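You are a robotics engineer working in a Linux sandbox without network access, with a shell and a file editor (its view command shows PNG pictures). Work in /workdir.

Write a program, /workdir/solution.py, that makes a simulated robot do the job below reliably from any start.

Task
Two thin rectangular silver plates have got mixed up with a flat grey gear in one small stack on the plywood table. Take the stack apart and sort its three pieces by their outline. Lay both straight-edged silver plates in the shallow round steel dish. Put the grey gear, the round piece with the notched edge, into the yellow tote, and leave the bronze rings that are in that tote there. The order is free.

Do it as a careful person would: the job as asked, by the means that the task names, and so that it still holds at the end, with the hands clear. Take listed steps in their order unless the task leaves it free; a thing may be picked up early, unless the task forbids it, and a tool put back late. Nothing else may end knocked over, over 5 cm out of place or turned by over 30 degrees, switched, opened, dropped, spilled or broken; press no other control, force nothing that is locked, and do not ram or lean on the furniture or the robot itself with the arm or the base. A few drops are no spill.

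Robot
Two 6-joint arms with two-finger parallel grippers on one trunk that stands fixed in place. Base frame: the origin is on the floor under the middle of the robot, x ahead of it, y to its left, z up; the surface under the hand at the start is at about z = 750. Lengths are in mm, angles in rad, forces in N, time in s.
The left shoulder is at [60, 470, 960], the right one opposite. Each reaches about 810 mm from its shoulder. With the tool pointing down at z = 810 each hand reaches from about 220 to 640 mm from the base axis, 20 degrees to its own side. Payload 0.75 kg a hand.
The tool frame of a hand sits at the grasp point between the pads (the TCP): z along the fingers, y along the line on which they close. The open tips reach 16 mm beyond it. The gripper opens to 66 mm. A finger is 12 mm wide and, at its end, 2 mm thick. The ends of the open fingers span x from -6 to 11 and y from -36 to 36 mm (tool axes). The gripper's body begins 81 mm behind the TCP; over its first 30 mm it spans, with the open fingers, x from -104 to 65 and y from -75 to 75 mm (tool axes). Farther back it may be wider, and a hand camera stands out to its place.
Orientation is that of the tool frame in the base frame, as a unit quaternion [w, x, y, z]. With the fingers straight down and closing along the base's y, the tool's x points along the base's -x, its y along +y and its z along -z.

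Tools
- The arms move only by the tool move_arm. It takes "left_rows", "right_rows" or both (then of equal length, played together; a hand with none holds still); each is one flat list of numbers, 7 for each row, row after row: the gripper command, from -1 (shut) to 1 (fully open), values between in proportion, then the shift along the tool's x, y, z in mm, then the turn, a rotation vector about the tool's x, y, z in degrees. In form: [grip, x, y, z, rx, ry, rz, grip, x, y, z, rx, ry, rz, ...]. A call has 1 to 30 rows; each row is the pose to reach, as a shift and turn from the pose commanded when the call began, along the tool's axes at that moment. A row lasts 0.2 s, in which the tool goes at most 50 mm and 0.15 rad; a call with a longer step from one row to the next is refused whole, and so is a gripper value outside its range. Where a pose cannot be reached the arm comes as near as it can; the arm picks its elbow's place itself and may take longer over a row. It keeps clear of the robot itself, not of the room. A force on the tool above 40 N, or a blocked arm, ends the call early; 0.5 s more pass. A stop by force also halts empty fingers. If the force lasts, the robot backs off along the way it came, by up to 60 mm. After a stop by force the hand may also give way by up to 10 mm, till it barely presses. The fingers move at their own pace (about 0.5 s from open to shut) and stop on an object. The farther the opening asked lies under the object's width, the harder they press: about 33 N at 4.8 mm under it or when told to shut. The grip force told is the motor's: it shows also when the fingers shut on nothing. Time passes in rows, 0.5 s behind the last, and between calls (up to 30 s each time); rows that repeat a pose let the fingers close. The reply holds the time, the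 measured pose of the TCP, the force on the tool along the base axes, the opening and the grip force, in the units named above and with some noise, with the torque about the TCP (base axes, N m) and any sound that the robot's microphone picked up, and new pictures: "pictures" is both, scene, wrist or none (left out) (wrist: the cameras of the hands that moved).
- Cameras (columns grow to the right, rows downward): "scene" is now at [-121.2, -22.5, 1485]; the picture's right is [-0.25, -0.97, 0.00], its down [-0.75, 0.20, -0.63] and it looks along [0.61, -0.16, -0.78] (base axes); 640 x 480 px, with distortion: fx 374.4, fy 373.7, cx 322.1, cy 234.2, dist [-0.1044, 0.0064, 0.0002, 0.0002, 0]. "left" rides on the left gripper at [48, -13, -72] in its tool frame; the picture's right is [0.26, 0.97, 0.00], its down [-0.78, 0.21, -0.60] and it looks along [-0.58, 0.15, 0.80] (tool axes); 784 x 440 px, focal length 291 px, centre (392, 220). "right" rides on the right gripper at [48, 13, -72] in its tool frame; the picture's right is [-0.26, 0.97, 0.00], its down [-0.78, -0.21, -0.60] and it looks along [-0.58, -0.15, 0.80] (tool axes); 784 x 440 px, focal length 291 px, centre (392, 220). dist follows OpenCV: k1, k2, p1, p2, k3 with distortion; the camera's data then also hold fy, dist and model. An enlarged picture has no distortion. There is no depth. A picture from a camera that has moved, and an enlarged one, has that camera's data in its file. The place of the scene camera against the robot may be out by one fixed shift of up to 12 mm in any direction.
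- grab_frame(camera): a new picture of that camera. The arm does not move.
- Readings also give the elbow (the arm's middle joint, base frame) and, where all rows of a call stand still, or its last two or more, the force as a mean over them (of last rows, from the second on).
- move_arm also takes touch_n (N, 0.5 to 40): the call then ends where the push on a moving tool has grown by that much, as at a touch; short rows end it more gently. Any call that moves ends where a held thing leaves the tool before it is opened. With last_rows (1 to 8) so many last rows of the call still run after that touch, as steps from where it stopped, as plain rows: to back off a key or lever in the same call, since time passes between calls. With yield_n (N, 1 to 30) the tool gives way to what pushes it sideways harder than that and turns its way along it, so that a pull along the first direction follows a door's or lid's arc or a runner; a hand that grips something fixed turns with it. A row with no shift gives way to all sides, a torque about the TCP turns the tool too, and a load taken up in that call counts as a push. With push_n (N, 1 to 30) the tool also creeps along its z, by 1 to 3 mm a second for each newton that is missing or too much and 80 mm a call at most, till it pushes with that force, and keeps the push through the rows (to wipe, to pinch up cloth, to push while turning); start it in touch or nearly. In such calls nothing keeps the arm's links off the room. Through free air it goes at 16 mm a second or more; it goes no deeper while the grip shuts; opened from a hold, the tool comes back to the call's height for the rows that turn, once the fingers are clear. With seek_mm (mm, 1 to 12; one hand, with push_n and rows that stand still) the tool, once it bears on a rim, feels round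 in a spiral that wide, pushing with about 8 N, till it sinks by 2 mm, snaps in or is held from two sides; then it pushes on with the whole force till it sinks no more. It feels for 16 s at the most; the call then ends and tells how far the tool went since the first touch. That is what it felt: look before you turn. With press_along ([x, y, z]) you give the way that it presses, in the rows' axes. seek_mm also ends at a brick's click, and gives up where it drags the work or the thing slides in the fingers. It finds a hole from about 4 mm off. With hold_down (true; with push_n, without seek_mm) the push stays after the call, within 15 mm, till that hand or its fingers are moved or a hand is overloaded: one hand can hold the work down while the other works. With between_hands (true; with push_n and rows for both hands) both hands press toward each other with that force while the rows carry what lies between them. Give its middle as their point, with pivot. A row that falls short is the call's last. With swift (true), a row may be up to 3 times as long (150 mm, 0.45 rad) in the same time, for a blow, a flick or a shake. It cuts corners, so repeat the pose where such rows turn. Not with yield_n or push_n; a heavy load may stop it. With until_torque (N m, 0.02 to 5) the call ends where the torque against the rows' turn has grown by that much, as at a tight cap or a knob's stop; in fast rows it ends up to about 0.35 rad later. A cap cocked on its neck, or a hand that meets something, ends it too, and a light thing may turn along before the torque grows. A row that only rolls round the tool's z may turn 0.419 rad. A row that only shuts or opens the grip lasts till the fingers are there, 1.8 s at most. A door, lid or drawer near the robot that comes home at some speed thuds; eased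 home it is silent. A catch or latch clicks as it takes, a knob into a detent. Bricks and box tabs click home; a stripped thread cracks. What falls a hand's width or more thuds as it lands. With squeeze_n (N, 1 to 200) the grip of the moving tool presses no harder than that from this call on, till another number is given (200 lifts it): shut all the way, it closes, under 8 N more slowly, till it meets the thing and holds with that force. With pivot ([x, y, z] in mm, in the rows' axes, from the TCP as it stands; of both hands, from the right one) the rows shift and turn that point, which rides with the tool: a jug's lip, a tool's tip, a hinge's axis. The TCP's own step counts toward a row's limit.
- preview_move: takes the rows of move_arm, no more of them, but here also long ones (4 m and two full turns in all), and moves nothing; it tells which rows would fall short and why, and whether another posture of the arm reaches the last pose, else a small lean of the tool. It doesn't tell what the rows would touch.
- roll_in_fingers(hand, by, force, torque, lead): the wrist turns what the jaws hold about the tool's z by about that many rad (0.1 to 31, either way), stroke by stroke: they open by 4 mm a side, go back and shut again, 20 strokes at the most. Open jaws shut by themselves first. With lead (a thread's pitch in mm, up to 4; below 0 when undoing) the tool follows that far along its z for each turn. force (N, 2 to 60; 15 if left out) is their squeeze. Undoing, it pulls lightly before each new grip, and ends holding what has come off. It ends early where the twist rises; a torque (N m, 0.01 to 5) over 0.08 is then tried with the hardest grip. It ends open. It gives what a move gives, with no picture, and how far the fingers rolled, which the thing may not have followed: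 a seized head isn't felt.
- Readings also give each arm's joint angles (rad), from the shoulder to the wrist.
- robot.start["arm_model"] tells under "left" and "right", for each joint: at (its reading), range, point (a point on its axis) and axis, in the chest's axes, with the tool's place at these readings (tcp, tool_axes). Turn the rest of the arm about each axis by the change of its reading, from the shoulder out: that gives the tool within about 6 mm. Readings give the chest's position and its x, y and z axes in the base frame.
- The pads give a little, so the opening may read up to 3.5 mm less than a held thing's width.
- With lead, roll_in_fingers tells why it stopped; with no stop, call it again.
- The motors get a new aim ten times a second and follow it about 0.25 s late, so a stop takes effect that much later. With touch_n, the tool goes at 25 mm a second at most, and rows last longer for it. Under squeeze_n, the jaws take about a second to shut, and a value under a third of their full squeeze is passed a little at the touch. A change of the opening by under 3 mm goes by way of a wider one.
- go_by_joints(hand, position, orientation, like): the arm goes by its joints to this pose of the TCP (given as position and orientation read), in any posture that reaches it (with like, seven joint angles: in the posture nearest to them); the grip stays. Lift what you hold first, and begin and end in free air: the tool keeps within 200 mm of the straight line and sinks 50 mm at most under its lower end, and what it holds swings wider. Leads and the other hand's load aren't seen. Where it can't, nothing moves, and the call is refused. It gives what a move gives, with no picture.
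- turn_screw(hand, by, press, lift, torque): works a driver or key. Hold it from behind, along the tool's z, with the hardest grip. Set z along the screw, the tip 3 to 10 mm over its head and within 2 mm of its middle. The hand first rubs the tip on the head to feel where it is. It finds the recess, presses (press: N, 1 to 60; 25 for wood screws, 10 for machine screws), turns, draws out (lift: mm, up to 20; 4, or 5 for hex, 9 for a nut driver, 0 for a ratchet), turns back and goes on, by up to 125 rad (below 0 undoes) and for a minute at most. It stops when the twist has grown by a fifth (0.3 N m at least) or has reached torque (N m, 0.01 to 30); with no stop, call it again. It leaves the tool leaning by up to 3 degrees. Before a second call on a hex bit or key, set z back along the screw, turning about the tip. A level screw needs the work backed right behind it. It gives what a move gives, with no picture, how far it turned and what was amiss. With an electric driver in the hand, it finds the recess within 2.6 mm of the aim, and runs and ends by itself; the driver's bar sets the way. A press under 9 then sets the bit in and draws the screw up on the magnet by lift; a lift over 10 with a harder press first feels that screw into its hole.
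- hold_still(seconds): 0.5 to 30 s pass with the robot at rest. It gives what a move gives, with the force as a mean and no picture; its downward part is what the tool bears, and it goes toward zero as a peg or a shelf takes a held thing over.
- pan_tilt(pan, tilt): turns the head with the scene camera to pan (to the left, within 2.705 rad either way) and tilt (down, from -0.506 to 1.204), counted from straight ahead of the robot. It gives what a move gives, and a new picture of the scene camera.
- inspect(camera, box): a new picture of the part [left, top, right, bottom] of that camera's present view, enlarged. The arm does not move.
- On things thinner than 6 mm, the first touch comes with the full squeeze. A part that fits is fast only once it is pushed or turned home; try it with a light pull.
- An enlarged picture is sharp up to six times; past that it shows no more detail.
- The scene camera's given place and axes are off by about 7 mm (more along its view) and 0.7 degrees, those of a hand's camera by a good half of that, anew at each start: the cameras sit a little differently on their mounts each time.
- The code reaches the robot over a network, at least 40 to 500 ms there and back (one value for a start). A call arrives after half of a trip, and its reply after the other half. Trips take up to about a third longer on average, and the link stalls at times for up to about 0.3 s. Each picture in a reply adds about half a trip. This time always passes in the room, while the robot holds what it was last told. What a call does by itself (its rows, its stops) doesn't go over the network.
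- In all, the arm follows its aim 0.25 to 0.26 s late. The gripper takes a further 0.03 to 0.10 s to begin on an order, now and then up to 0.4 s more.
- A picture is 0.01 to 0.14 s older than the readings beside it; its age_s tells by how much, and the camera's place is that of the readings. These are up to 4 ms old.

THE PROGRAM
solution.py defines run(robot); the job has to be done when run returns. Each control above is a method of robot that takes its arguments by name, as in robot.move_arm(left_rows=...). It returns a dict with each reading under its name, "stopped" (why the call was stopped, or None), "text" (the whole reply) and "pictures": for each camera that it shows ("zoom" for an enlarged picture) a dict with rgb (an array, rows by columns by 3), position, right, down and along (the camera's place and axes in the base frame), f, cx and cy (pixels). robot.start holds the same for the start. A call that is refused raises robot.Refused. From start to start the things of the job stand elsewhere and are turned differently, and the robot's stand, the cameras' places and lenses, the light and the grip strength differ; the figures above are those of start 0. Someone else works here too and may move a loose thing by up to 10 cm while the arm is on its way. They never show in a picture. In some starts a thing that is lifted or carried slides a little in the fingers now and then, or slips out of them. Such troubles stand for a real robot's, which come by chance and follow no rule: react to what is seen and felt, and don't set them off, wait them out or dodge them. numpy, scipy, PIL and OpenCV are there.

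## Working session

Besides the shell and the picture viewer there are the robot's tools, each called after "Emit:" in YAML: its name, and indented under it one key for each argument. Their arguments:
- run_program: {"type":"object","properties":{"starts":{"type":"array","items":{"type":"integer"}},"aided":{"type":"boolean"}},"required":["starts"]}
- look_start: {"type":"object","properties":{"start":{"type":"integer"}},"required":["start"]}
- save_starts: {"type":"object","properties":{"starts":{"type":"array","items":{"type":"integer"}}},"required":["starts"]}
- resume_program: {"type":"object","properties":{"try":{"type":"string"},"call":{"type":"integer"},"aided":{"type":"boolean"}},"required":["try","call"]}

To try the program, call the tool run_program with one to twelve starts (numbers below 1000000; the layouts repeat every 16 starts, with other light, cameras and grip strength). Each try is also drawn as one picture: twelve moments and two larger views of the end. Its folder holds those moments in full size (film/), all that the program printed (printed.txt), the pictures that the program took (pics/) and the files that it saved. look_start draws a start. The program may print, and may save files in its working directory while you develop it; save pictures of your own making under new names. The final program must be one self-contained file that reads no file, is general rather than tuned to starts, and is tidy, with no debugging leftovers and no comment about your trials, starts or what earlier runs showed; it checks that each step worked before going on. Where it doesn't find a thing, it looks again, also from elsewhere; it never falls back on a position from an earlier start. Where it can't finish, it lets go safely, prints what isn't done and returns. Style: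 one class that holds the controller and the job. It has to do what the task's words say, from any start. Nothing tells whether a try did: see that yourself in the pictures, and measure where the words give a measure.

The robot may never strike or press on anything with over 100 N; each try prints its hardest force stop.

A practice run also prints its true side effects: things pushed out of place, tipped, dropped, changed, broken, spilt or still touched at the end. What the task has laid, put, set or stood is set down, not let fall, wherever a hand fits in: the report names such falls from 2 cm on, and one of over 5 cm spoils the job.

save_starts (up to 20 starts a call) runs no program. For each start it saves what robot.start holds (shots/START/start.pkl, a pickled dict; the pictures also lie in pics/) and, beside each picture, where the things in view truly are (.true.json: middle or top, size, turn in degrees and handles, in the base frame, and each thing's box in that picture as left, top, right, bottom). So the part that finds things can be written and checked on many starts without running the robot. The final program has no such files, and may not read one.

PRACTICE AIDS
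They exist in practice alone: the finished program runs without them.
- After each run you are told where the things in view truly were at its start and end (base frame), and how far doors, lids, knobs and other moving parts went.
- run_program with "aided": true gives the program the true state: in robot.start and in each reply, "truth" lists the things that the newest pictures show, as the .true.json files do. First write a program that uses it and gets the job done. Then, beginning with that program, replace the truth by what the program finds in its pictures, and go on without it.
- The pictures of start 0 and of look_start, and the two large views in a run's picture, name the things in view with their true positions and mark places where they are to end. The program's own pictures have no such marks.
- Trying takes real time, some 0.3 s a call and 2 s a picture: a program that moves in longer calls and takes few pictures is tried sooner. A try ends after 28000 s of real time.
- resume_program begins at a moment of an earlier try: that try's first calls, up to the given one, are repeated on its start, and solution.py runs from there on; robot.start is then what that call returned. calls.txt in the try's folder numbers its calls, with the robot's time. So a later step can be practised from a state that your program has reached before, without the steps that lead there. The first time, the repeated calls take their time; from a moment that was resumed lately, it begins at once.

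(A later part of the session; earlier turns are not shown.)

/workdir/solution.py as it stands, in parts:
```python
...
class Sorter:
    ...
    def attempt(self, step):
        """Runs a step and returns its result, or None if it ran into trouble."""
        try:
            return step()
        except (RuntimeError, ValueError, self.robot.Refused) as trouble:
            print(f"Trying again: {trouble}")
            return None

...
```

Emit:
run_program:
  starts: [0,3,4,5,7,9,13,14]
  aided: true

```text
start 0: the program ran to its end; ended at 412 s after 228 calls; force stops 0; side effects: none; picture: runs/067_start0/film.png
truly, at the start (base frame, mm): lot plate middle [290.0, -50.0, 769.0], turned 0.0 degrees; steel parts dish middle [430.0, 30.0, 771.0], turned 0.0 degrees; spur gear middle [290.0, -50.0, 761.0], turned 0.0 degrees; odd parts tote middle [498.0, -182.0, 775.0], turned -147.0 degrees; lot plate middle [290.0, -50.0, 752.0], turned 0.0 degrees; bronze bush middle [468.0, -201.0, 760.0], turned -152.0 degrees; bronze bush middle [438.0, -156.0, 760.0], turned -160.0 degrees; bronze bush middle [503.0, -245.0, 760.0], turned -162.0 degrees; bronze bush middle [490.0, -117.0, 760.0], turned -127.0 degrees; bronze bush middle [527.0, -163.0, 760.0], turned -170.0 degrees; bronze bush middle [555.0, -213.0, 760.0], turned -123.0 degrees; coil bobbin middle [550.0, 180.0, 768.0], turned 0.0 degrees
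truly, at the end (base frame, mm): lot plate middle [412.0, 25.0, 766.0], turned 106.0 degrees; steel parts dish middle [430.0, 30.0, 771.0], turned 0.0 degrees; spur gear middle [513.0, -201.0, 760.0], turned -81.0 degrees; odd parts tote middle [498.0, -182.0, 775.0], turned -147.0 degrees; lot plate middle [453.0, 37.0, 766.0], turned 107.0 degrees; bronze bush middle [503.0, -245.0, 760.0], turned -162.0 degrees; bronze bush middle [468.0, -201.0, 760.0], turned -152.0 degrees; bronze bush middle [438.0, -155.0, 760.0], turned -160.0 degrees
Done: all three pieces are sorted.

start 3: the program ran to its end; ended at 732 s after 359 calls; force stops 0; side effects: none; picture: runs/067_start3/film.png
truly, at the start (base frame, mm): lot plate middle [290.0, 50.0, 769.0], turned 0.0 degrees; steel parts dish middle [353.0, 234.0, 771.0], turned -40.0 degrees; spur gear middle [290.0, 50.0, 761.0], turned 0.0 degrees; odd parts tote middle [560.0, -20.0, 775.0], turned 144.0 degrees; lot plate middle [290.0, 50.0, 752.0], turned 0.0 degrees; coil bobbin middle [550.0, 280.0, 768.0], turned 0.0 degrees; bronze bush middle [503.0, -47.0, 760.0], turned 129.0 degrees; bronze bush middle [563.0, 45.0, 760.0], turned 131.0 degrees; bronze bush middle [531.0, 1.0, 760.0], turned 139.0 degrees; bronze bush middle [551.0, -84.0, 760.0], turned 168.0 degrees; bronze bush middle [618.0, 10.0, 760.0], turned 164.0 degrees; bronze bush middle [588.0, -40.0, 760.0], turned 121.0 degrees
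truly, at the end (base frame, mm): lot plate middle [331.0, 227.0, 766.0], turned -71.0 degrees; steel parts dish middle [354.0, 234.0, 771.0], turned -39.0 degrees; spur gear middle [544.0, -38.0, 760.0], turned -14.0 degrees; odd parts tote middle [560.0, -20.0, 775.0], turned 144.0 degrees; lot plate middle [376.0, 240.0, 766.0], turned -74.0 degrees; coil bobbin middle [550.0, 280.0, 768.0], turned 0.0 degrees
Done: all three pieces are sorted.

start 4: the program ran to its end; ended at 457 s after 259 calls; force stops 0; side effects: none; picture: runs/067_start4/film.png
truly, at the start (base frame, mm): lot plate middle [290.0, 50.0, 769.0], turned 0.0 degrees; steel parts dish middle [382.0, 265.0, 771.0], turned -169.0 degrees; spur gear middle [290.0, 50.0, 761.0], turned 0.0 degrees; odd parts tote middle [370.0, -117.0, 775.0], turned -163.0 degrees; lot plate middle [290.0, 50.0, 752.0], turned 0.0 degrees; bronze bush middle [320.0, -75.0, 760.0], turned -176.0 degrees; bronze bush middle [336.0, -127.0, 760.0], turned -168.0 degrees; coil bobbin middle [550.0, 280.0, 768.0], turned 0.0 degrees; bronze bush middle [380.0, -53.0, 760.0], turned -143.0 degrees; bronze bush middle [403.0, -107.0, 760.0], turned 175.0 degrees; bronze bush middle [357.0, -178.0, 760.0], turned -178.0 degrees; bronze bush middle [416.0, -162.0, 760.0], turned -139.0 degrees
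truly, at the end (base frame, mm): lot plate middle [398.0, 281.0, 766.0], turned -48.0 degrees; steel parts dish middle [383.0, 266.0, 771.0], turned -169.0 degrees; spur gear middle [378.0, -141.0, 760.0], turned 85.0 degrees; odd parts tote middle [371.0, -120.0, 775.0], turned -162.0 degrees; lot plate middle [368.0, 252.0, 766.0], turned -46.0 degrees; bronze bush middle [359.0, -181.0, 760.0], turned -177.0 degrees; bronze bush middle [338.0, -130.0, 760.0], turned -168.0 degrees; bronze bush middle [418.0, -165.0, 760.0], turned -138.0 degrees; coil bobbin middle [550.0, 280.0, 768.0], turned 0.0 degrees
Done: all three pieces are sorted.

start 5: the program ran to its end; ended at 2988 s after 1062 calls; force stops 0; side effects: spur gear was let fall 4 cm into its place; picture: runs/067_start5/film.png
truly, at the start (base frame, mm): lot plate middle [290.0, 50.0, 769.0], turned 0.0 degrees; steel parts dish middle [460.0, 137.0, 771.0], turned -105.0 degrees; spur gear middle [290.0, 50.0, 761.0], turned 0.0 degrees; odd parts tote middle [566.0, -89.0, 775.0], turned -54.0 degrees; lot plate middle [290.0, 50.0, 752.0], turned 0.0 degrees; bronze bush middle [502.0, -100.0, 760.0], turned -34.0 degrees; bronze bush middle [542.0, -150.0, 760.0], turned -67.0 degrees; bronze bush middle [545.0, -61.0, 760.0], turned -77.0 degrees; bronze bush middle [587.0, -118.0, 760.0], turned -60.0 degrees; coil bobbin middle [550.0, 280.0, 768.0], turned 0.0 degrees; bronze bush middle [594.0, -31.0, 760.0], turned -30.0 degrees; bronze bush middle [628.0, -81.0, 760.0], turned -69.0 degrees
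truly, at the end (base frame, mm): lot plate middle [441.0, 113.0, 766.0], turned -33.0 degrees; steel parts dish middle [459.0, 135.0, 771.0], turned -107.0 degrees; spur gear middle [343.0, -95.0, 772.0], turned 15.0 degrees; odd parts tote middle [566.0, -89.0, 775.0], turned -54.0 degrees; lot plate middle [470.0, 149.0, 766.0], turned -37.0 degrees; coil bobbin middle [550.0, 280.0, 768.0], turned 0.0 degrees
Not done: 1 gear not seen laid in the tote

start 7: the program ran to its end; ended at 529 s after 318 calls; force stops 0; side effects: none; picture: runs/067_start7/film.png
truly, at the start (base frame, mm): lot plate middle [290.0, -50.0, 769.0], turned 0.0 degrees; steel parts dish middle [347.0, 113.0, 771.0], turned -150.0 degrees; spur gear middle [290.0, -50.0, 761.0], turned 0.0 degrees; odd parts tote middle [570.0, -205.0, 775.0], turned -29.0 degrees; lot plate middle [290.0, -50.0, 752.0], turned 0.0 degrees; bronze bush middle [517.0, -242.0, 760.0], turned -9.0 degrees; bronze bush middle [540.0, -188.0, 760.0], turned -52.0 degrees; bronze bush middle [574.0, -270.0, 760.0], turned -42.0 degrees; coil bobbin middle [550.0, 180.0, 768.0], turned 0.0 degrees; bronze bush middle [571.0, -140.0, 760.0], turned -5.0 degrees; bronze bush middle [601.0, -222.0, 760.0], turned -34.0 degrees; bronze bush middle [623.0, -171.0, 760.0], turned -44.0 degrees
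truly, at the end (base frame, mm): lot plate middle [341.0, 87.0, 766.0], turned -10.0 degrees; steel parts dish middle [347.0, 115.0, 771.0], turned -151.0 degrees; spur gear middle [558.0, -227.0, 760.0], turned -143.0 degrees; odd parts tote middle [570.0, -205.0, 775.0], turned -29.0 degrees; lot plate middle [357.0, 137.0, 766.0], turned 168.0 degrees; bronze bush middle [517.0, -242.0, 760.0], turned -9.0 degrees
Done: all three pieces are sorted.

start 9: the program ran to its end; ended at 2414 s after 971 calls; force stops 0; side effects: spur gear was let fall 4 cm into its place; picture: runs/067_start9/film.png
truly, at the start (base frame, mm): lot plate middle [290.0, 100.0, 769.0], turned 0.0 degrees; steel parts dish middle [574.0, 156.0, 771.0], turned -133.0 degrees; spur gear middle [290.0, 100.0, 761.0], turned 0.0 degrees; odd parts tote middle [446.0, -87.0, 775.0], turned 78.0 degrees; lot plate middle [290.0, 100.0, 752.0], turned 0.0 degrees; bronze bush middle [384.0, -105.0, 760.0], turned 102.0 degrees; bronze bush middle [399.0, -46.0, 760.0], turned 63.0 degrees; bronze bush middle [439.0, -121.0, 760.0], turned 55.0 degrees; bronze bush middle [454.0, -52.0, 760.0], turned 72.0 degrees; coil bobbin middle [550.0, 330.0, 768.0], turned 0.0 degrees; bronze bush middle [497.0, -128.0, 760.0], turned 98.0 degrees; bronze bush middle [507.0, -64.0, 760.0], turned 65.0 degrees
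truly, at the end (base frame, mm): lot plate middle [561.0, 135.0, 766.0], turned -30.0 degrees; steel parts dish middle [573.0, 156.0, 771.0], turned -133.0 degrees; spur gear middle [281.0, -52.0, 772.0], turned 50.0 degrees; odd parts tote middle [446.0, -87.0, 775.0], turned 78.0 degrees; lot plate middle [586.0, 175.0, 766.0], turned -31.0 degrees; coil bobbin middle [550.0, 330.0, 768.0], turned 0.0 degrees
Not done: 1 gear not seen laid in the tote

start 13: the program ran to its end; ended at 503 s after 292 calls; force stops 0; side effects: none; picture: runs/067_start13/film.png
truly, at the start (base frame, mm): lot plate middle [290.0, -50.0, 769.0], turned 0.0 degrees; steel parts dish middle [371.0, 108.0, 771.0], turned 90.0 degrees; spur gear middle [290.0, -50.0, 761.0], turned 0.0 degrees; odd parts tote middle [519.0, -139.0, 775.0], turned 110.0 degrees; lot plate middle [290.0, -50.0, 752.0], turned 0.0 degrees; coil bobbin middle [550.0, 180.0, 768.0], turned 0.0 degrees; bronze bush middle [457.0, -129.0, 760.0], turned 95.0 degrees; bronze bush middle [507.0, -106.0, 760.0], turned 104.0 degrees; bronze bush middle [559.0, -87.0, 760.0], turned 97.0 degrees; bronze bush middle [476.0, -187.0, 760.0], turned 134.0 degrees; bronze bush middle [531.0, -172.0, 760.0], turned 87.0 degrees; bronze bush middle [584.0, -147.0, 760.0], turned 130.0 degrees
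truly, at the end (base frame, mm): lot plate middle [367.0, 85.0, 766.0], turned -11.0 degrees; steel parts dish middle [371.0, 107.0, 771.0], turned 91.0 degrees; spur gear middle [497.0, -145.0, 760.0], turned -3.0 degrees; odd parts tote middle [519.0, -139.0, 775.0], turned 110.0 degrees; lot plate middle [377.0, 128.0, 766.0], turned -14.0 degrees; bronze bush middle [476.0, -187.0, 760.0], turned 134.0 degrees
Done: all three pieces are sorted.

start 14: the program ran to its end; ended at 477 s after 254 calls; force stops 0; side effects: none; picture: runs/067_start14/film.png
truly, at the start (base frame, mm): lot plate middle [290.0, 0.0, 769.0], turned 0.0 degrees; steel parts dish middle [357.0, 205.0, 771.0], turned -4.0 degrees; spur gear middle [290.0, 0.0, 761.0], turned 0.0 degrees; odd parts tote middle [453.0, -145.0, 775.0], turned -110.0 degrees; lot plate middle [290.0, 0.0, 752.0], turned 0.0 degrees; bronze bush middle [409.0, -98.0, 760.0], turned -90.0 degrees; bronze bush middle [389.0, -159.0, 760.0], turned -123.0 degrees; bronze bush middle [465.0, -112.0, 760.0], turned -133.0 degrees; bronze bush middle [441.0, -178.0, 760.0], turned -116.0 degrees; bronze bush middle [494.0, -193.0, 760.0], turned -125.0 degrees; bronze bush middle [517.0, -136.0, 760.0], turned -87.0 degrees; coil bobbin middle [550.0, 230.0, 768.0], turned 0.0 degrees
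truly, at the end (base frame, mm): lot plate middle [337.0, 183.0, 766.0], turned -35.0 degrees; steel parts dish middle [357.0, 205.0, 771.0], turned -5.0 degrees; spur gear middle [477.0, -152.0, 760.0], turned 94.0 degrees; odd parts tote middle [453.0, -145.0, 775.0], turned -110.0 degrees; lot plate middle [372.0, 216.0, 766.0], turned -48.0 degrees; bronze bush middle [389.0, -159.0, 760.0], turned -123.0 degrees; bronze bush middle [441.0, -178.0, 760.0], turned -116.0 degrees
Done: all three pieces are sorted.
```

```bash
cd /workdir; cp solution_final_v4.py solution.py; for d in runs/067_*; do echo "== $d"; grep -a 'DROP\|Trying\|slide_clear\|search\|fell' $d/trace.txt | grep -av 'slipped out' | sed 's/  */ /g; s/Trying again: /T: /; s/ -> None//; s/opening=0.00//' | cut -c1-170; done
```

```text
== runs/067_start0
DROP plate want 10 #27 [([333.0, -31.0, 756.0], 169, 115.0), ([290.0, -50.0, 752.0], 0, 0.0)] [[430.0, 30.0, 771.0]]
DROP gear want 24 #53 [([363.0, -62.0, 760.0], 169, -42.0)] [[498.0, -182.0, 775.0]]
 204.2 #110 slide_clear [<plate [331.9 -27.4 762. ] y111 t11 s0.98>, <plan c0.9 [329. -24.5 762.9] y-60 t10 >] 
DROP plate want 14 #153 [([302.0, 1.0, 755.0], 176, 105.0), ([290.0, -48.0, 752.0], 0, 2.0)] [[430.0, 30.0, 771.0]]
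== runs/067_start13
DROP plate want 20 #28 [([330.0, 23.0, 752.0], 0, -22.0), ([290.0, -50.0, 752.0], 0, 0.0)] [[371.0, 108.0, 771.0]]
DROP gear want 33 #56 [([373.0, -90.0, 756.0], 0, 10.0)] [[519.0, -139.0, 775.0]]
T: the gear is not where it was
DROP plate want 18 #159 [([330.0, 23.0, 752.0], 0, -22.0), ([308.0, -12.0, 755.0], 174, -8.0)] [[371.0, 108.0, 771.0]]
 432.0 #250 slide_clear [<plate [327.4 25. 753.3] y159 t0 s0.98>, <plan c2.2 [327.4 25. 754.4] y-30 t17 >] 
== runs/067_start14
DROP plate want 22 #27 [([291.0, 84.0, 752.0], 180, 5.0), ([290.0, 0.0, 752.0], 0, 0.0)] [[357.0, 205.0, 771.0]]
DROP gear want 29 #55 [([349.0, -54.0, 756.0], 0, 23.0)] [[453.0, -145.0, 775.0]]
DROP plate want 25 #120 [([291.0, 84.0, 752.0], 180, 5.0), ([322.0, 123.0, 755.0], 10, -38.0)] [[357.0, 205.0, 771.0]]
 269.8 #142 slide_clear [<plate [319.1 117.9 759.2] y144 t10 s1.00>, <plan c2.1 [333.3 103.8 760. ] y-0 t10 >] 
 403.2 #213 slide_clear [<plate [359.5 109.4 756. ] y154 t0 s0.95>, <plan c2.6 [359.5 105.4 756.7] y-30 t10 >] 
== runs/067_start3
DROP plate want 22 #27 [([324.0, 141.0, 752.0], 0, -15.0), ([290.0, 50.0, 752.0], 0, 0.0)] [[353.0, 234.0, 771.0]]
DROP gear want 26 #72 [([286.0, 36.0, 761.0], 0, 6.0)] [[560.0, -20.0, 775.0]]
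 279.4 #136 slide_clear [<plate [327. 140.5 754.2] y164 t0 s1.00>, <plan c1.1 [327. 140.5 754.5] y-30 t10 >] 
 360.6 #178 slide_clear [<plate [303.9 109.1 753.1] y162 t0 s0.91>, <plan c0.7 [303.9 109.1 753.1] y-30 t0 >] 
DROP plate want 14 #204 [([283.0, 132.0, 752.0], 180, -90.0), ([290.0, 45.0, 752.0], 0, 0.0)] [[353.0, 234.0, 771.0]]
== runs/067_start4
DROP plate want 13 #29 [([374.0, 146.0, 752.0], 180, -3.0), ([290.0, 50.0, 752.0], 0, 0.0)] [[382.0, 265.0, 771.0]]
DROP gear want 29 #57 [([313.0, -1.0, 756.0], 0, 10.0)] [[370.0, -117.0, 775.0]]
DROP plate want 12 #123 [([375.0, 145.0, 752.0], 180, -3.0), ([329.0, 188.0, 755.0], 175, -44.0)] [[382.0, 265.0, 771.0]]
 255.0 #142 slide_clear [<plate [331.2 205. 756.6] y138 t0 s0.93>, <plan c1.3 [331.2 205. 757.3] y-30 t10 >] 
 289.4 #162 slide_clear [<plate [299.1 176.5 752.8] y136 t0 s0.98>, <plan c0.6 [299.1 176.5 752.8] y-60 t0 >] 
 384.5 #216 slide_clear [<plate [378.2 151.2 754.1] y179 t0 s0.99>, <plan c1.2 [378.2 151.2 754.1] y-60 t0 >] 
== runs/067_start5
DROP plate want 18 #27 [([360.0, 74.0, 752.0], 180, -39.0), ([290.0, 50.0, 752.0], 0, 0.0)] [[460.0, 137.0, 771.0]]
DROP gear want 25 #77 [([343.0, -95.0, 772.0], 90, 15.0)] [[566.0, -89.0, 775.0]]
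T: the plate is not where it was
DROP plate want 21 #121 [([358.0, 78.0, 752.0], 180, -37.0), ([240.0, 27.0, 752.0], 0, -1.0)] [[460.0, 137.0, 771.0]]
T: a pose is out of reach
T: a pose is out of reach
T: a pose is out of reach
T: a pose is out of reach
T: a pose is out of reach
T: a pose is out of reach
T: a pose is out of reach
T: a pose is out of reach
T: a pose is out of reach
T: a pose is out of reach
T: a pose is out of reach
T: a pose is out of reach
T: a pose is out of reach
T: a pose is out of reach
T: a pose is out of reach
T: a pose is out of reach
T: a pose is out of reach
T: a pose is out of reach
T: a pose is out of reach
T: a pose is out of reach
T: a pose is out of reach
== runs/067_start7
DROP plate want 11 #27 [([310.0, 11.0, 752.0], 180, -20.0), ([290.0, -50.0, 752.0], 0, 0.0)] [[347.0, 113.0, 771.0]]
DROP gear want 26 #56 [([490.0, -141.0, 756.0], 0, -13.0)] [[570.0, -205.0, 775.0]]
T: the plate is not where it was
T: a finger came down on something at the plate
 173.0 #112 slide_clear [<plate [309.2 19.8 755.6] y162 t0 s1.00>, <plan c1.3 [309.2 19.8 755.6] y60 t0 >] 
DROP plate want 19 #139 [([313.0, 25.0, 752.0], 180, -12.0), ([228.0, -126.0, 752.0], 0, -4.0)] [[347.0, 115.0, 771.0]]
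 251.5 #163 slide_clear [<plate [310.2 21.2 755.3] y170 t0 s0.96>, <plan c1.6 [309.2 17.3 755.3] y-30 t0 >] 
T: the gear is not where it was
 375.6 #236 slide_clear [<gear [ 491.1 -137.7 762. ] y0 t0 s0.67>, <plan c1.9 [ 491.1 -137.7 762.9] y-0 t10 >] 
 463.3 #286 search [[gear]] 
== runs/067_start9
DROP plate want 14 #27 [([491.0, 153.0, 752.0], 180, -81.0), ([290.0, 100.0, 752.0], 0, 0.0)] [[574.0, 156.0, 771.0]]
DROP gear want 26 #54 [([281.0, -52.0, 772.0], 90, 50.0)] [[446.0, -87.0, 775.0]]
T: the plate is not where it was
DROP plate want 20 #97 [([491.0, 153.0, 752.0], 180, -81.0), ([450.0, 203.0, 752.0], 180, -119.0)] [[574.0, 156.0, 771.0]]
 259.2 #157 slide_clear [<plate [489.3 145.3 759.7] y97 t0 s0.91>, <plan c2.5 [485.3 145.3 761.2] y-59 t19 >] 
T: a pose is out of reach
T: a pose is out of reach
T: a pose is out of reach
T: a pose is out of reach
T: a pose is out of reach
T: a pose is out of reach
T: a pose is out of reach
T: a pose is out of reach
T: a pose is out of reach
T: a pose is out of reach
T: a pose is out of reach
T: a pose is out of reach
T: a pose is out of reach
T: a pose is out of reach
T: a pose is out of reach
T: a pose is out of reach
T: a pose is out of reach
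T: a pose is out of reach
T: a pose is out of reach
T: a pose is out of reach
T: a pose is out of reach
```

```bash
cd /workdir; cmp solution.py solution_final_v4.py && echo same; for r in 067_start5 067_start9; do n=$(grep -an 'out of reach' runs/$r/trace.txt | head -1 | cut -d: -f1); head -$n runs/$r/trace.txt | grep -a ' survey ' | tail -1 | sed 's/  */ /g' | cut -c1-420; head -$n runs/$r/trace.txt | grep -a 'hand_pieces\|move' | tail -22 | grep -a 'hand_pieces' | sed 's/  */ /g' | cut -c1-90; head -$n runs/$r/trace.txt | tail -3 | cut -c1-120; done
```

```text
same
 366.1 #203 survey [] -> None [<dish [456.8 151.7 792. ] y0 t0 s0.87>, <tote [570. -73.7 800. ] y-52 t0 s1.21>, <plate [463.4 164.4 771.5] y143 t0 s0.98>, <plate [434.6 127.2 771.5] y148 t0 s0.95>, <other [559.5 304.5 795. ] y0 t0 s1.00>] rings 6 laid [2, 0]
 409.9 #216 hand_pieces [[222.8 -1.1 762. ], 85] -> [] 
 420.1 #219 hand_pieces [[ 230. -107.4 762. ], 85] -> [] 
 430.0 #222 hand_pieces [[222.8 78.9 762. ], 85] -> [] 
 439.9 #225 hand_pieces [[ 230. -187.4 762. ], 85] -> [] 
 449.7 #228 hand_pieces [[222.8 158.9 762. ], 85] -> [] 
 459.9 #231 hand_pieces [[375. -87.4 762. ], 85] -> [] 
 471.5 #234 hand_pieces [[477.8 58.9 762. ], 85] -> [] 
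 484.6 #237 hand_pieces [[467.6 -67. 762. ], 85] -> [] 
 484.6 #236 move [[469.5 -86.  898.3], A] -> None err [ 0.3 -1.  -4.8] F [-26.1, -20.0, -4.3] o 65.9
 484.6 #237 hand_pieces [[467.6 -67.  762. ], 85] -> [] 
Trying again: a pose is out of reach
 324.8 #200 survey [] -> None [<dish [575.9 153. 792. ] y0 t0 s0.68>, <tote [451.3 -93.3 800. ] y79 t0 s1.17>, <plate [560.4 131.3 771.5] y150 t0 s0.99>, <plate [584.7 170.8 771.5] y149 t0 s0.95>, <other [562.5 334.5 795. ] y0 t0 s1.00>] rings 6 laid [2, 0]
 354.1 #209 hand_pieces [[451.3 -93.3 762. ], 85] -> [] 
 365.1 #212 hand_pieces [[212.9 79.5 762. ], 85] -> [] 
 368.1 #214 hand_pieces [[357.9 59.5 762. ], 85] -> [] 
 378.5 #217 hand_pieces [[215. -80. 762.], 85] -> [] 
 388.2 #220 hand_pieces [[212.9 159.5 762. ], 85] -> [] 
 397.4 #223 hand_pieces [[ 215. -160. 762.], 85] -> [] 
 400.6 #225 hand_pieces [[360. -60. 762.], 85] -> [<plate [386.9 -47.6 781.5] y78 t20 s0.5
 412.2 #228 hand_pieces [[573.8 152.5 762. ], 85] -> [<plate [561.2 131. 766.1] y148 t1 s1
 419.5 #230 hand_pieces [[347.8 13.5 762. ], 85] -> [] 
 419.5 #229 move [[362.6  19.7 898.4], A] -> None err [-0.1  1.  -2.4] F [-16.4, 21.0, -2.8] o 66.0
 419.5 #230 hand_pieces [[347.8  13.5 762. ], 85] -> [] 
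Trying again: a pose is out of reach
```

```bash
cd /workdir && ls && wc -l src/* && cat src/a_head.py src/b_geom.py
```

```text
dev
m0.png
m1.png
pics
runs
shots
solution.py
solution_final_v1.py
solution_final_v2.py
solution_final_v3.py
solution_final_v4.py
src
src_013
src_014b
src_016
src_017
src_026
src_033
src_037
src_039
src_057
start0
   47 src/a_head.py
  214 src/b_geom.py
  383 src/c_vis.py
  775 src/d_job.py
 1419 total
"""Sorts a stack of two plates and a gear: the plates into the steel dish, the gear into the yellow tote.

The scene camera tells what lies where. The hand camera then measures each piece and each container
just before the fingers go down. Lengths are in mm, angles in rad.
"""
import itertools
from types import SimpleNamespace

import cv2
import numpy as np
from scipy import ndimage as ndi
from scipy.optimize import least_squares, minimize
from scipy.spatial.transform import Rotation

HANDS = ("left", "right")
JOINTS = [0, 1, 3, 4, 5, 6]
UP = np.array([0.0, 0.0, 1.0])
DOWN = np.diag([-1.0, 1.0, -1.0])
TIP = np.array([1.35, 0.0, 16.0])
OPEN = 66.0
HAND_LENGTH = 216.0
HOVER = 840.0
TABLE = 750.0
DECK_EDGE = 190.0
CORNERS = np.array([[1, 1, 0], [-1, 1, 0], [-1, -1, 0], [1, -1, 0]]) / 2
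PLATE_FACE = np.array([68.0, 34.6, 0.0])
GEAR_RADII = np.array([20.3, 23.6])
GEAR_BORE = 4.9
RING_RADII = (7.2, 13.4)

# Each kind is a rounded rectangle: half sides of its core, radius round that, height.
SHAPES = {"plate": (35, 18, 0, 5), "gear": (0, 0, 24, 12), "ring": (0, 0, 14, 12), "dish": (0, 0, 75, 42),
          "tote": (70, 95, 6, 50), "other": (0, 0, 32, 45), "deck": (200, 600, 0, 80)}
# Containers: thickness of the wall at the rim, its inward slope, height of the floor.
HOLLOWS = {"dish": (3, 0.43, 13.5), "tote": (6, 0.06, 4)}
WALLS = ("dish", "tote", "deck", "other")
HOMES = {"plate": "dish", "gear": "tote"}
COUNTS = {"plate": 2, "gear": 1}
WIDTHS = {"plate": (31.5, 38.0), "gear": (39.0, 49.5)}
GRIP_DEPTHS = {"plate": 9.5, "gear": 11.0}
IMPOSSIBLE = 100.0
FAIR = {"plate": 0.55, "gear": 0.35}
SURE = {"plate": 0.68, "gear": 0.45}
SPANS = {"dish": 58, "tote": 88}
SLIDE = 42.0
ROUNDS = 24
TRIES = 5


# ---- geometry

def turn(vector):
    return cv2.Rodrigues(np.asarray(vector, float))[0]


def turns(vectors):
    return Rotation.from_rotvec(vectors).as_matrix()


def turn_of(matrix):
    return Rotation.from_matrix(matrix).as_rotvec()


def spin(angle):
    return turn([0.0, 0.0, angle])


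def wrap(angle):
    return (angle + np.pi) % (2 * np.pi) - np.pi


def unit(v):
    return v / np.linalg.norm(v, axis=-1, keepdims=True)


def apart(a, b):
    """The distance between points as seen from above."""
    return np.linalg.norm((np.asarray(a) - b)[..., :2], axis=-1)


def circle(count):
    angles = np.arange(count) * 2 * np.pi / count
    return np.stack([np.cos(angles), np.sin(angles), np.zeros(count)], -1)


def level_grid(middle, half, step):
    s = np.arange(-round(half / step), round(half / step) + 1) * step
    return np.asarray(middle, float) + np.stack(np.broadcast_arrays(s[:, None], s, 0.0), -1)


def thing(kind, top, yaw=0.0, up=UP, score=1.0):
    """Something on the table; top is the middle of its upper face or rim, up that face's normal."""
    return SimpleNamespace(kind=kind, top=np.array(top, float), yaw=yaw, up=up, score=score)


def floor_of(container):
    return container.top[2] - SHAPES[container.kind][3] + HOLLOWS[container.kind][2]


def axes_of(item):
    across = np.cross(UP, item.up)
    return turn(across / np.sinc(np.arcsin(min(np.linalg.norm(across), 1)) / np.pi)) @ spin(item.yaw)


def outside(item, points):
    """How far the points lie outside the thing's outline as seen from above; negative within."""
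    *half, radius, _ = SHAPES[item.kind]
    d = np.abs((points - item.top) @ spin(item.yaw))[..., :2] - half
    return np.linalg.norm(np.maximum(d, 0), axis=-1) + np.minimum(d.max(-1), 0) - radius


def near_deck(point):
    return point[0] < DECK_EDGE + 65


def holds(container, item):
    return outside(container, item.top) < -8 and item.top[2] < container.top[2] - 2


def clearance(items, points):
    """The least gap between the things and each set of points; a set belongs on its lowest point's side of a wall."""
    least, lowest = np.full(points.shape[:-2], 30.0), points[..., 2].argmin(-1)[..., None]
    for item in items:
        side, above = outside(item, points), points[..., 2] - item.top[2]
        if item.kind in HOLLOWS:
            wall, slope, _ = HOLLOWS[item.kind]
            side = side - slope * np.minimum(above, 0)
            side = np.where(np.take_along_axis(side, lowest, -1) > 0, side, -side - wall)
        least = np.minimum(least, np.maximum(side, above).min(-1))
    return least


def gripper_points(openings):
    """Corners of the fingers and of the gripper's body in tool axes, from the point between the tips."""
    points = [(x, y, -97) for x in (-104, -20, 65) for y in (-75, 0, 75)]
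    for opening, side, h in itertools.product(openings, (-1, 1), (0, 6, 12, 20, 28, 36, 45, 55, 67, 80)):
        thick = 1.6 + 0.36 * h if h < 45 else 40
        points += [(x, side * (opening / 2 + y), -h) for x in (-5 - 0.19 * h, 0, 5 + 0.22 * h) for y in (0, thick)]
    return np.array(points, float)


def body_points(kind):
    """Points on the underside of a piece in its own axes, from the middle of its upper face."""
    *half, radius, height = SHAPES[kind]
    ways = circle(24)
    rim = np.clip(ways * 50, [-half[0], -half[1], 0], [*half, 0]) + ways * radius
    return np.vstack([rim, rim[::3] / 2]) - UP * height


def hull_of(piece):
    """Points on the upper face and on the underside of a piece."""
    below = body_points(piece.kind)
    return piece.top + np.vstack([below * [1, 1, 0], below]) @ axes_of(piece).T


def under_rim(container, piece):
    """Whether a piece on the table would catch on the container's flaring wall when lifted."""
    hull = hull_of(piece)
    return ((outside(container, hull) < -5) & (hull[:, 2] < container.top[2] - 20)).any()


def lies_on(upper, lower):
    face = np.split(hull_of(upper), 2)[0]
    over = face[outside(lower, face) < -1]
    return len(over) > 0 and np.mean((over - lower.top) @ lower.up) > 2


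# ---- the arms

def forward(arm, q):
    """The pose of the TCP and its Jacobian at these joint angles."""
    rotation, shift, axes, points = np.eye(3), np.zeros(3), [], []
    for axis, point, angle in zip(arm.axis, arm.point, q - arm.at):
        axes.append(rotation @ axis)
        points.append(rotation @ point + shift)
        joint = turn(axis * angle)
        rotation, shift = rotation @ joint, shift + rotation @ (point - joint @ point)
    tcp = rotation @ arm.tcp + shift
    return tcp, rotation @ arm.tool, np.hstack([np.cross(axes, tcp - np.array(points)), axes]).T


def inverse(arm, position, axes, q):
    q = np.array(q, float)
    for _ in range(40):
        p, a, jacobian = forward(arm, q)
        error = np.r_[position - p, turn_of(axes @ a.T)]
        if np.abs(error * [1, 1, 1, 500, 500, 500]).max() < 0.03:
            return q
        step = np.linalg.lstsq(jacobian, error, rcond=None)[0]
        q += step / max(1, np.abs(step).max() / 0.3)
    raise RuntimeError("a pose is out of reach")


def heading(arm, points):
    d = points - arm.shoulder
    return np.arctan2(d[..., 1], d[..., 0])


def yaw_of(arm, tips, axes):
    """The hand's turn about the vertical, counted so that the wrist need not roll past its stop."""
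    ahead = heading(arm, tips)
    return ahead + wrap(np.arctan2(-axes[..., 0, 1], axes[..., 1, 1]) - ahead)


def pitched(angles):
    """Hand axes with the fingers swung forward, away from the camera, about the line on which they close."""
    return turns(np.multiply.outer(angles, [0, -1, 0])) @ DOWN


def leaning(arm, points, angles):
    """Turns about the points that bring the wrist toward the shoulder."""
    return turns(np.cross(unit((points - arm.shoulder) * [1, 1, 0]), UP) * np.asarray(angles)[..., None])


def lean_needed(arm, points):
    return np.arcsin(np.clip((apart(points, arm.shoulder) - 560) / HAND_LENGTH, 0, 1))


def strain(arm, tips, axes):
    """The cost of hand poses; it grows toward full stretch and toward the end of the wrist's roll."""
    stretch = np.linalg.norm(tips + 70 * UP - HAND_LENGTH * axes[..., 2] - arm.shoulder, axis=-1)
    roll = np.abs(yaw_of(arm, tips, axes) - heading(arm, tips))
    return ((np.maximum(stretch - 555, 0) / 15) ** 2 + (roll / 1.6) ** 2
            + 2 * IMPOSSIBLE * ((stretch > 590) | (stretch < 220) | (roll > 2.7)))


def within_reach(arm, tip, axes):
    """The nearest point at the same height that the fingertips reach at ease."""
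    wrist = tip - HAND_LENGTH * axes[:, 2] - arm.shoulder
    return tip - unit(wrist * [1, 1, 0]) * max(apart(wrist, 0) - np.sqrt(583 ** 2 - wrist[2] ** 2), 0)


def crowding(items, points, weight):
    """The cost of coming near things with each set of points; walls may not be touched at all."""
    walls = clearance([item for item in items if item.kind in WALLS], points)
    small = clearance([item for item in items if item.kind not in WALLS], points)
    return 4 * np.exp(-np.maximum(walls, -9) / 3.5) + IMPOSSIBLE * (walls < -4) + weight / (1 + np.exp(small / 1.5))


def screening(containers, eyes, point):
    """The cost of looking at a point from each of these places closely past a container's rim."""
    cost = np.zeros(len(eyes))
    for container in (container for container in containers if container.top[2] > point[2]):
        crossing = point + (eyes - point) * (container.top[2] - point[2]) / (eyes[:, 2:] - point[2])
        cost += 0.4 * np.clip(24 - np.sign(outside(container, point)) * outside(container, crossing), 0, 30)
    return cost


def mirroring(piece, eyes):
    """The cost of looking at a piece from each of these places; the gear is unclear where it mirrors the deck."""
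    return np.clip(0.8 * (eyes[:, 0] - piece.top[0]), 0, 40) * (piece.kind == "gear" and near_deck(piece.top))


def unlike(tips, axes, tip, own_axes):
    """How much hand poses differ from one pose; a shift along the fingers does not count."""
    aside = np.linalg.norm(np.cross(tips - tip, axes[..., 2]), axis=-1)
    return 4 * np.linalg.norm(axes - own_axes, axis=(-2, -1)) + aside / 20


def combinations(*choices):
    return [grid.ravel() for grid in np.meshgrid(*choices, indexing="ij")]
```

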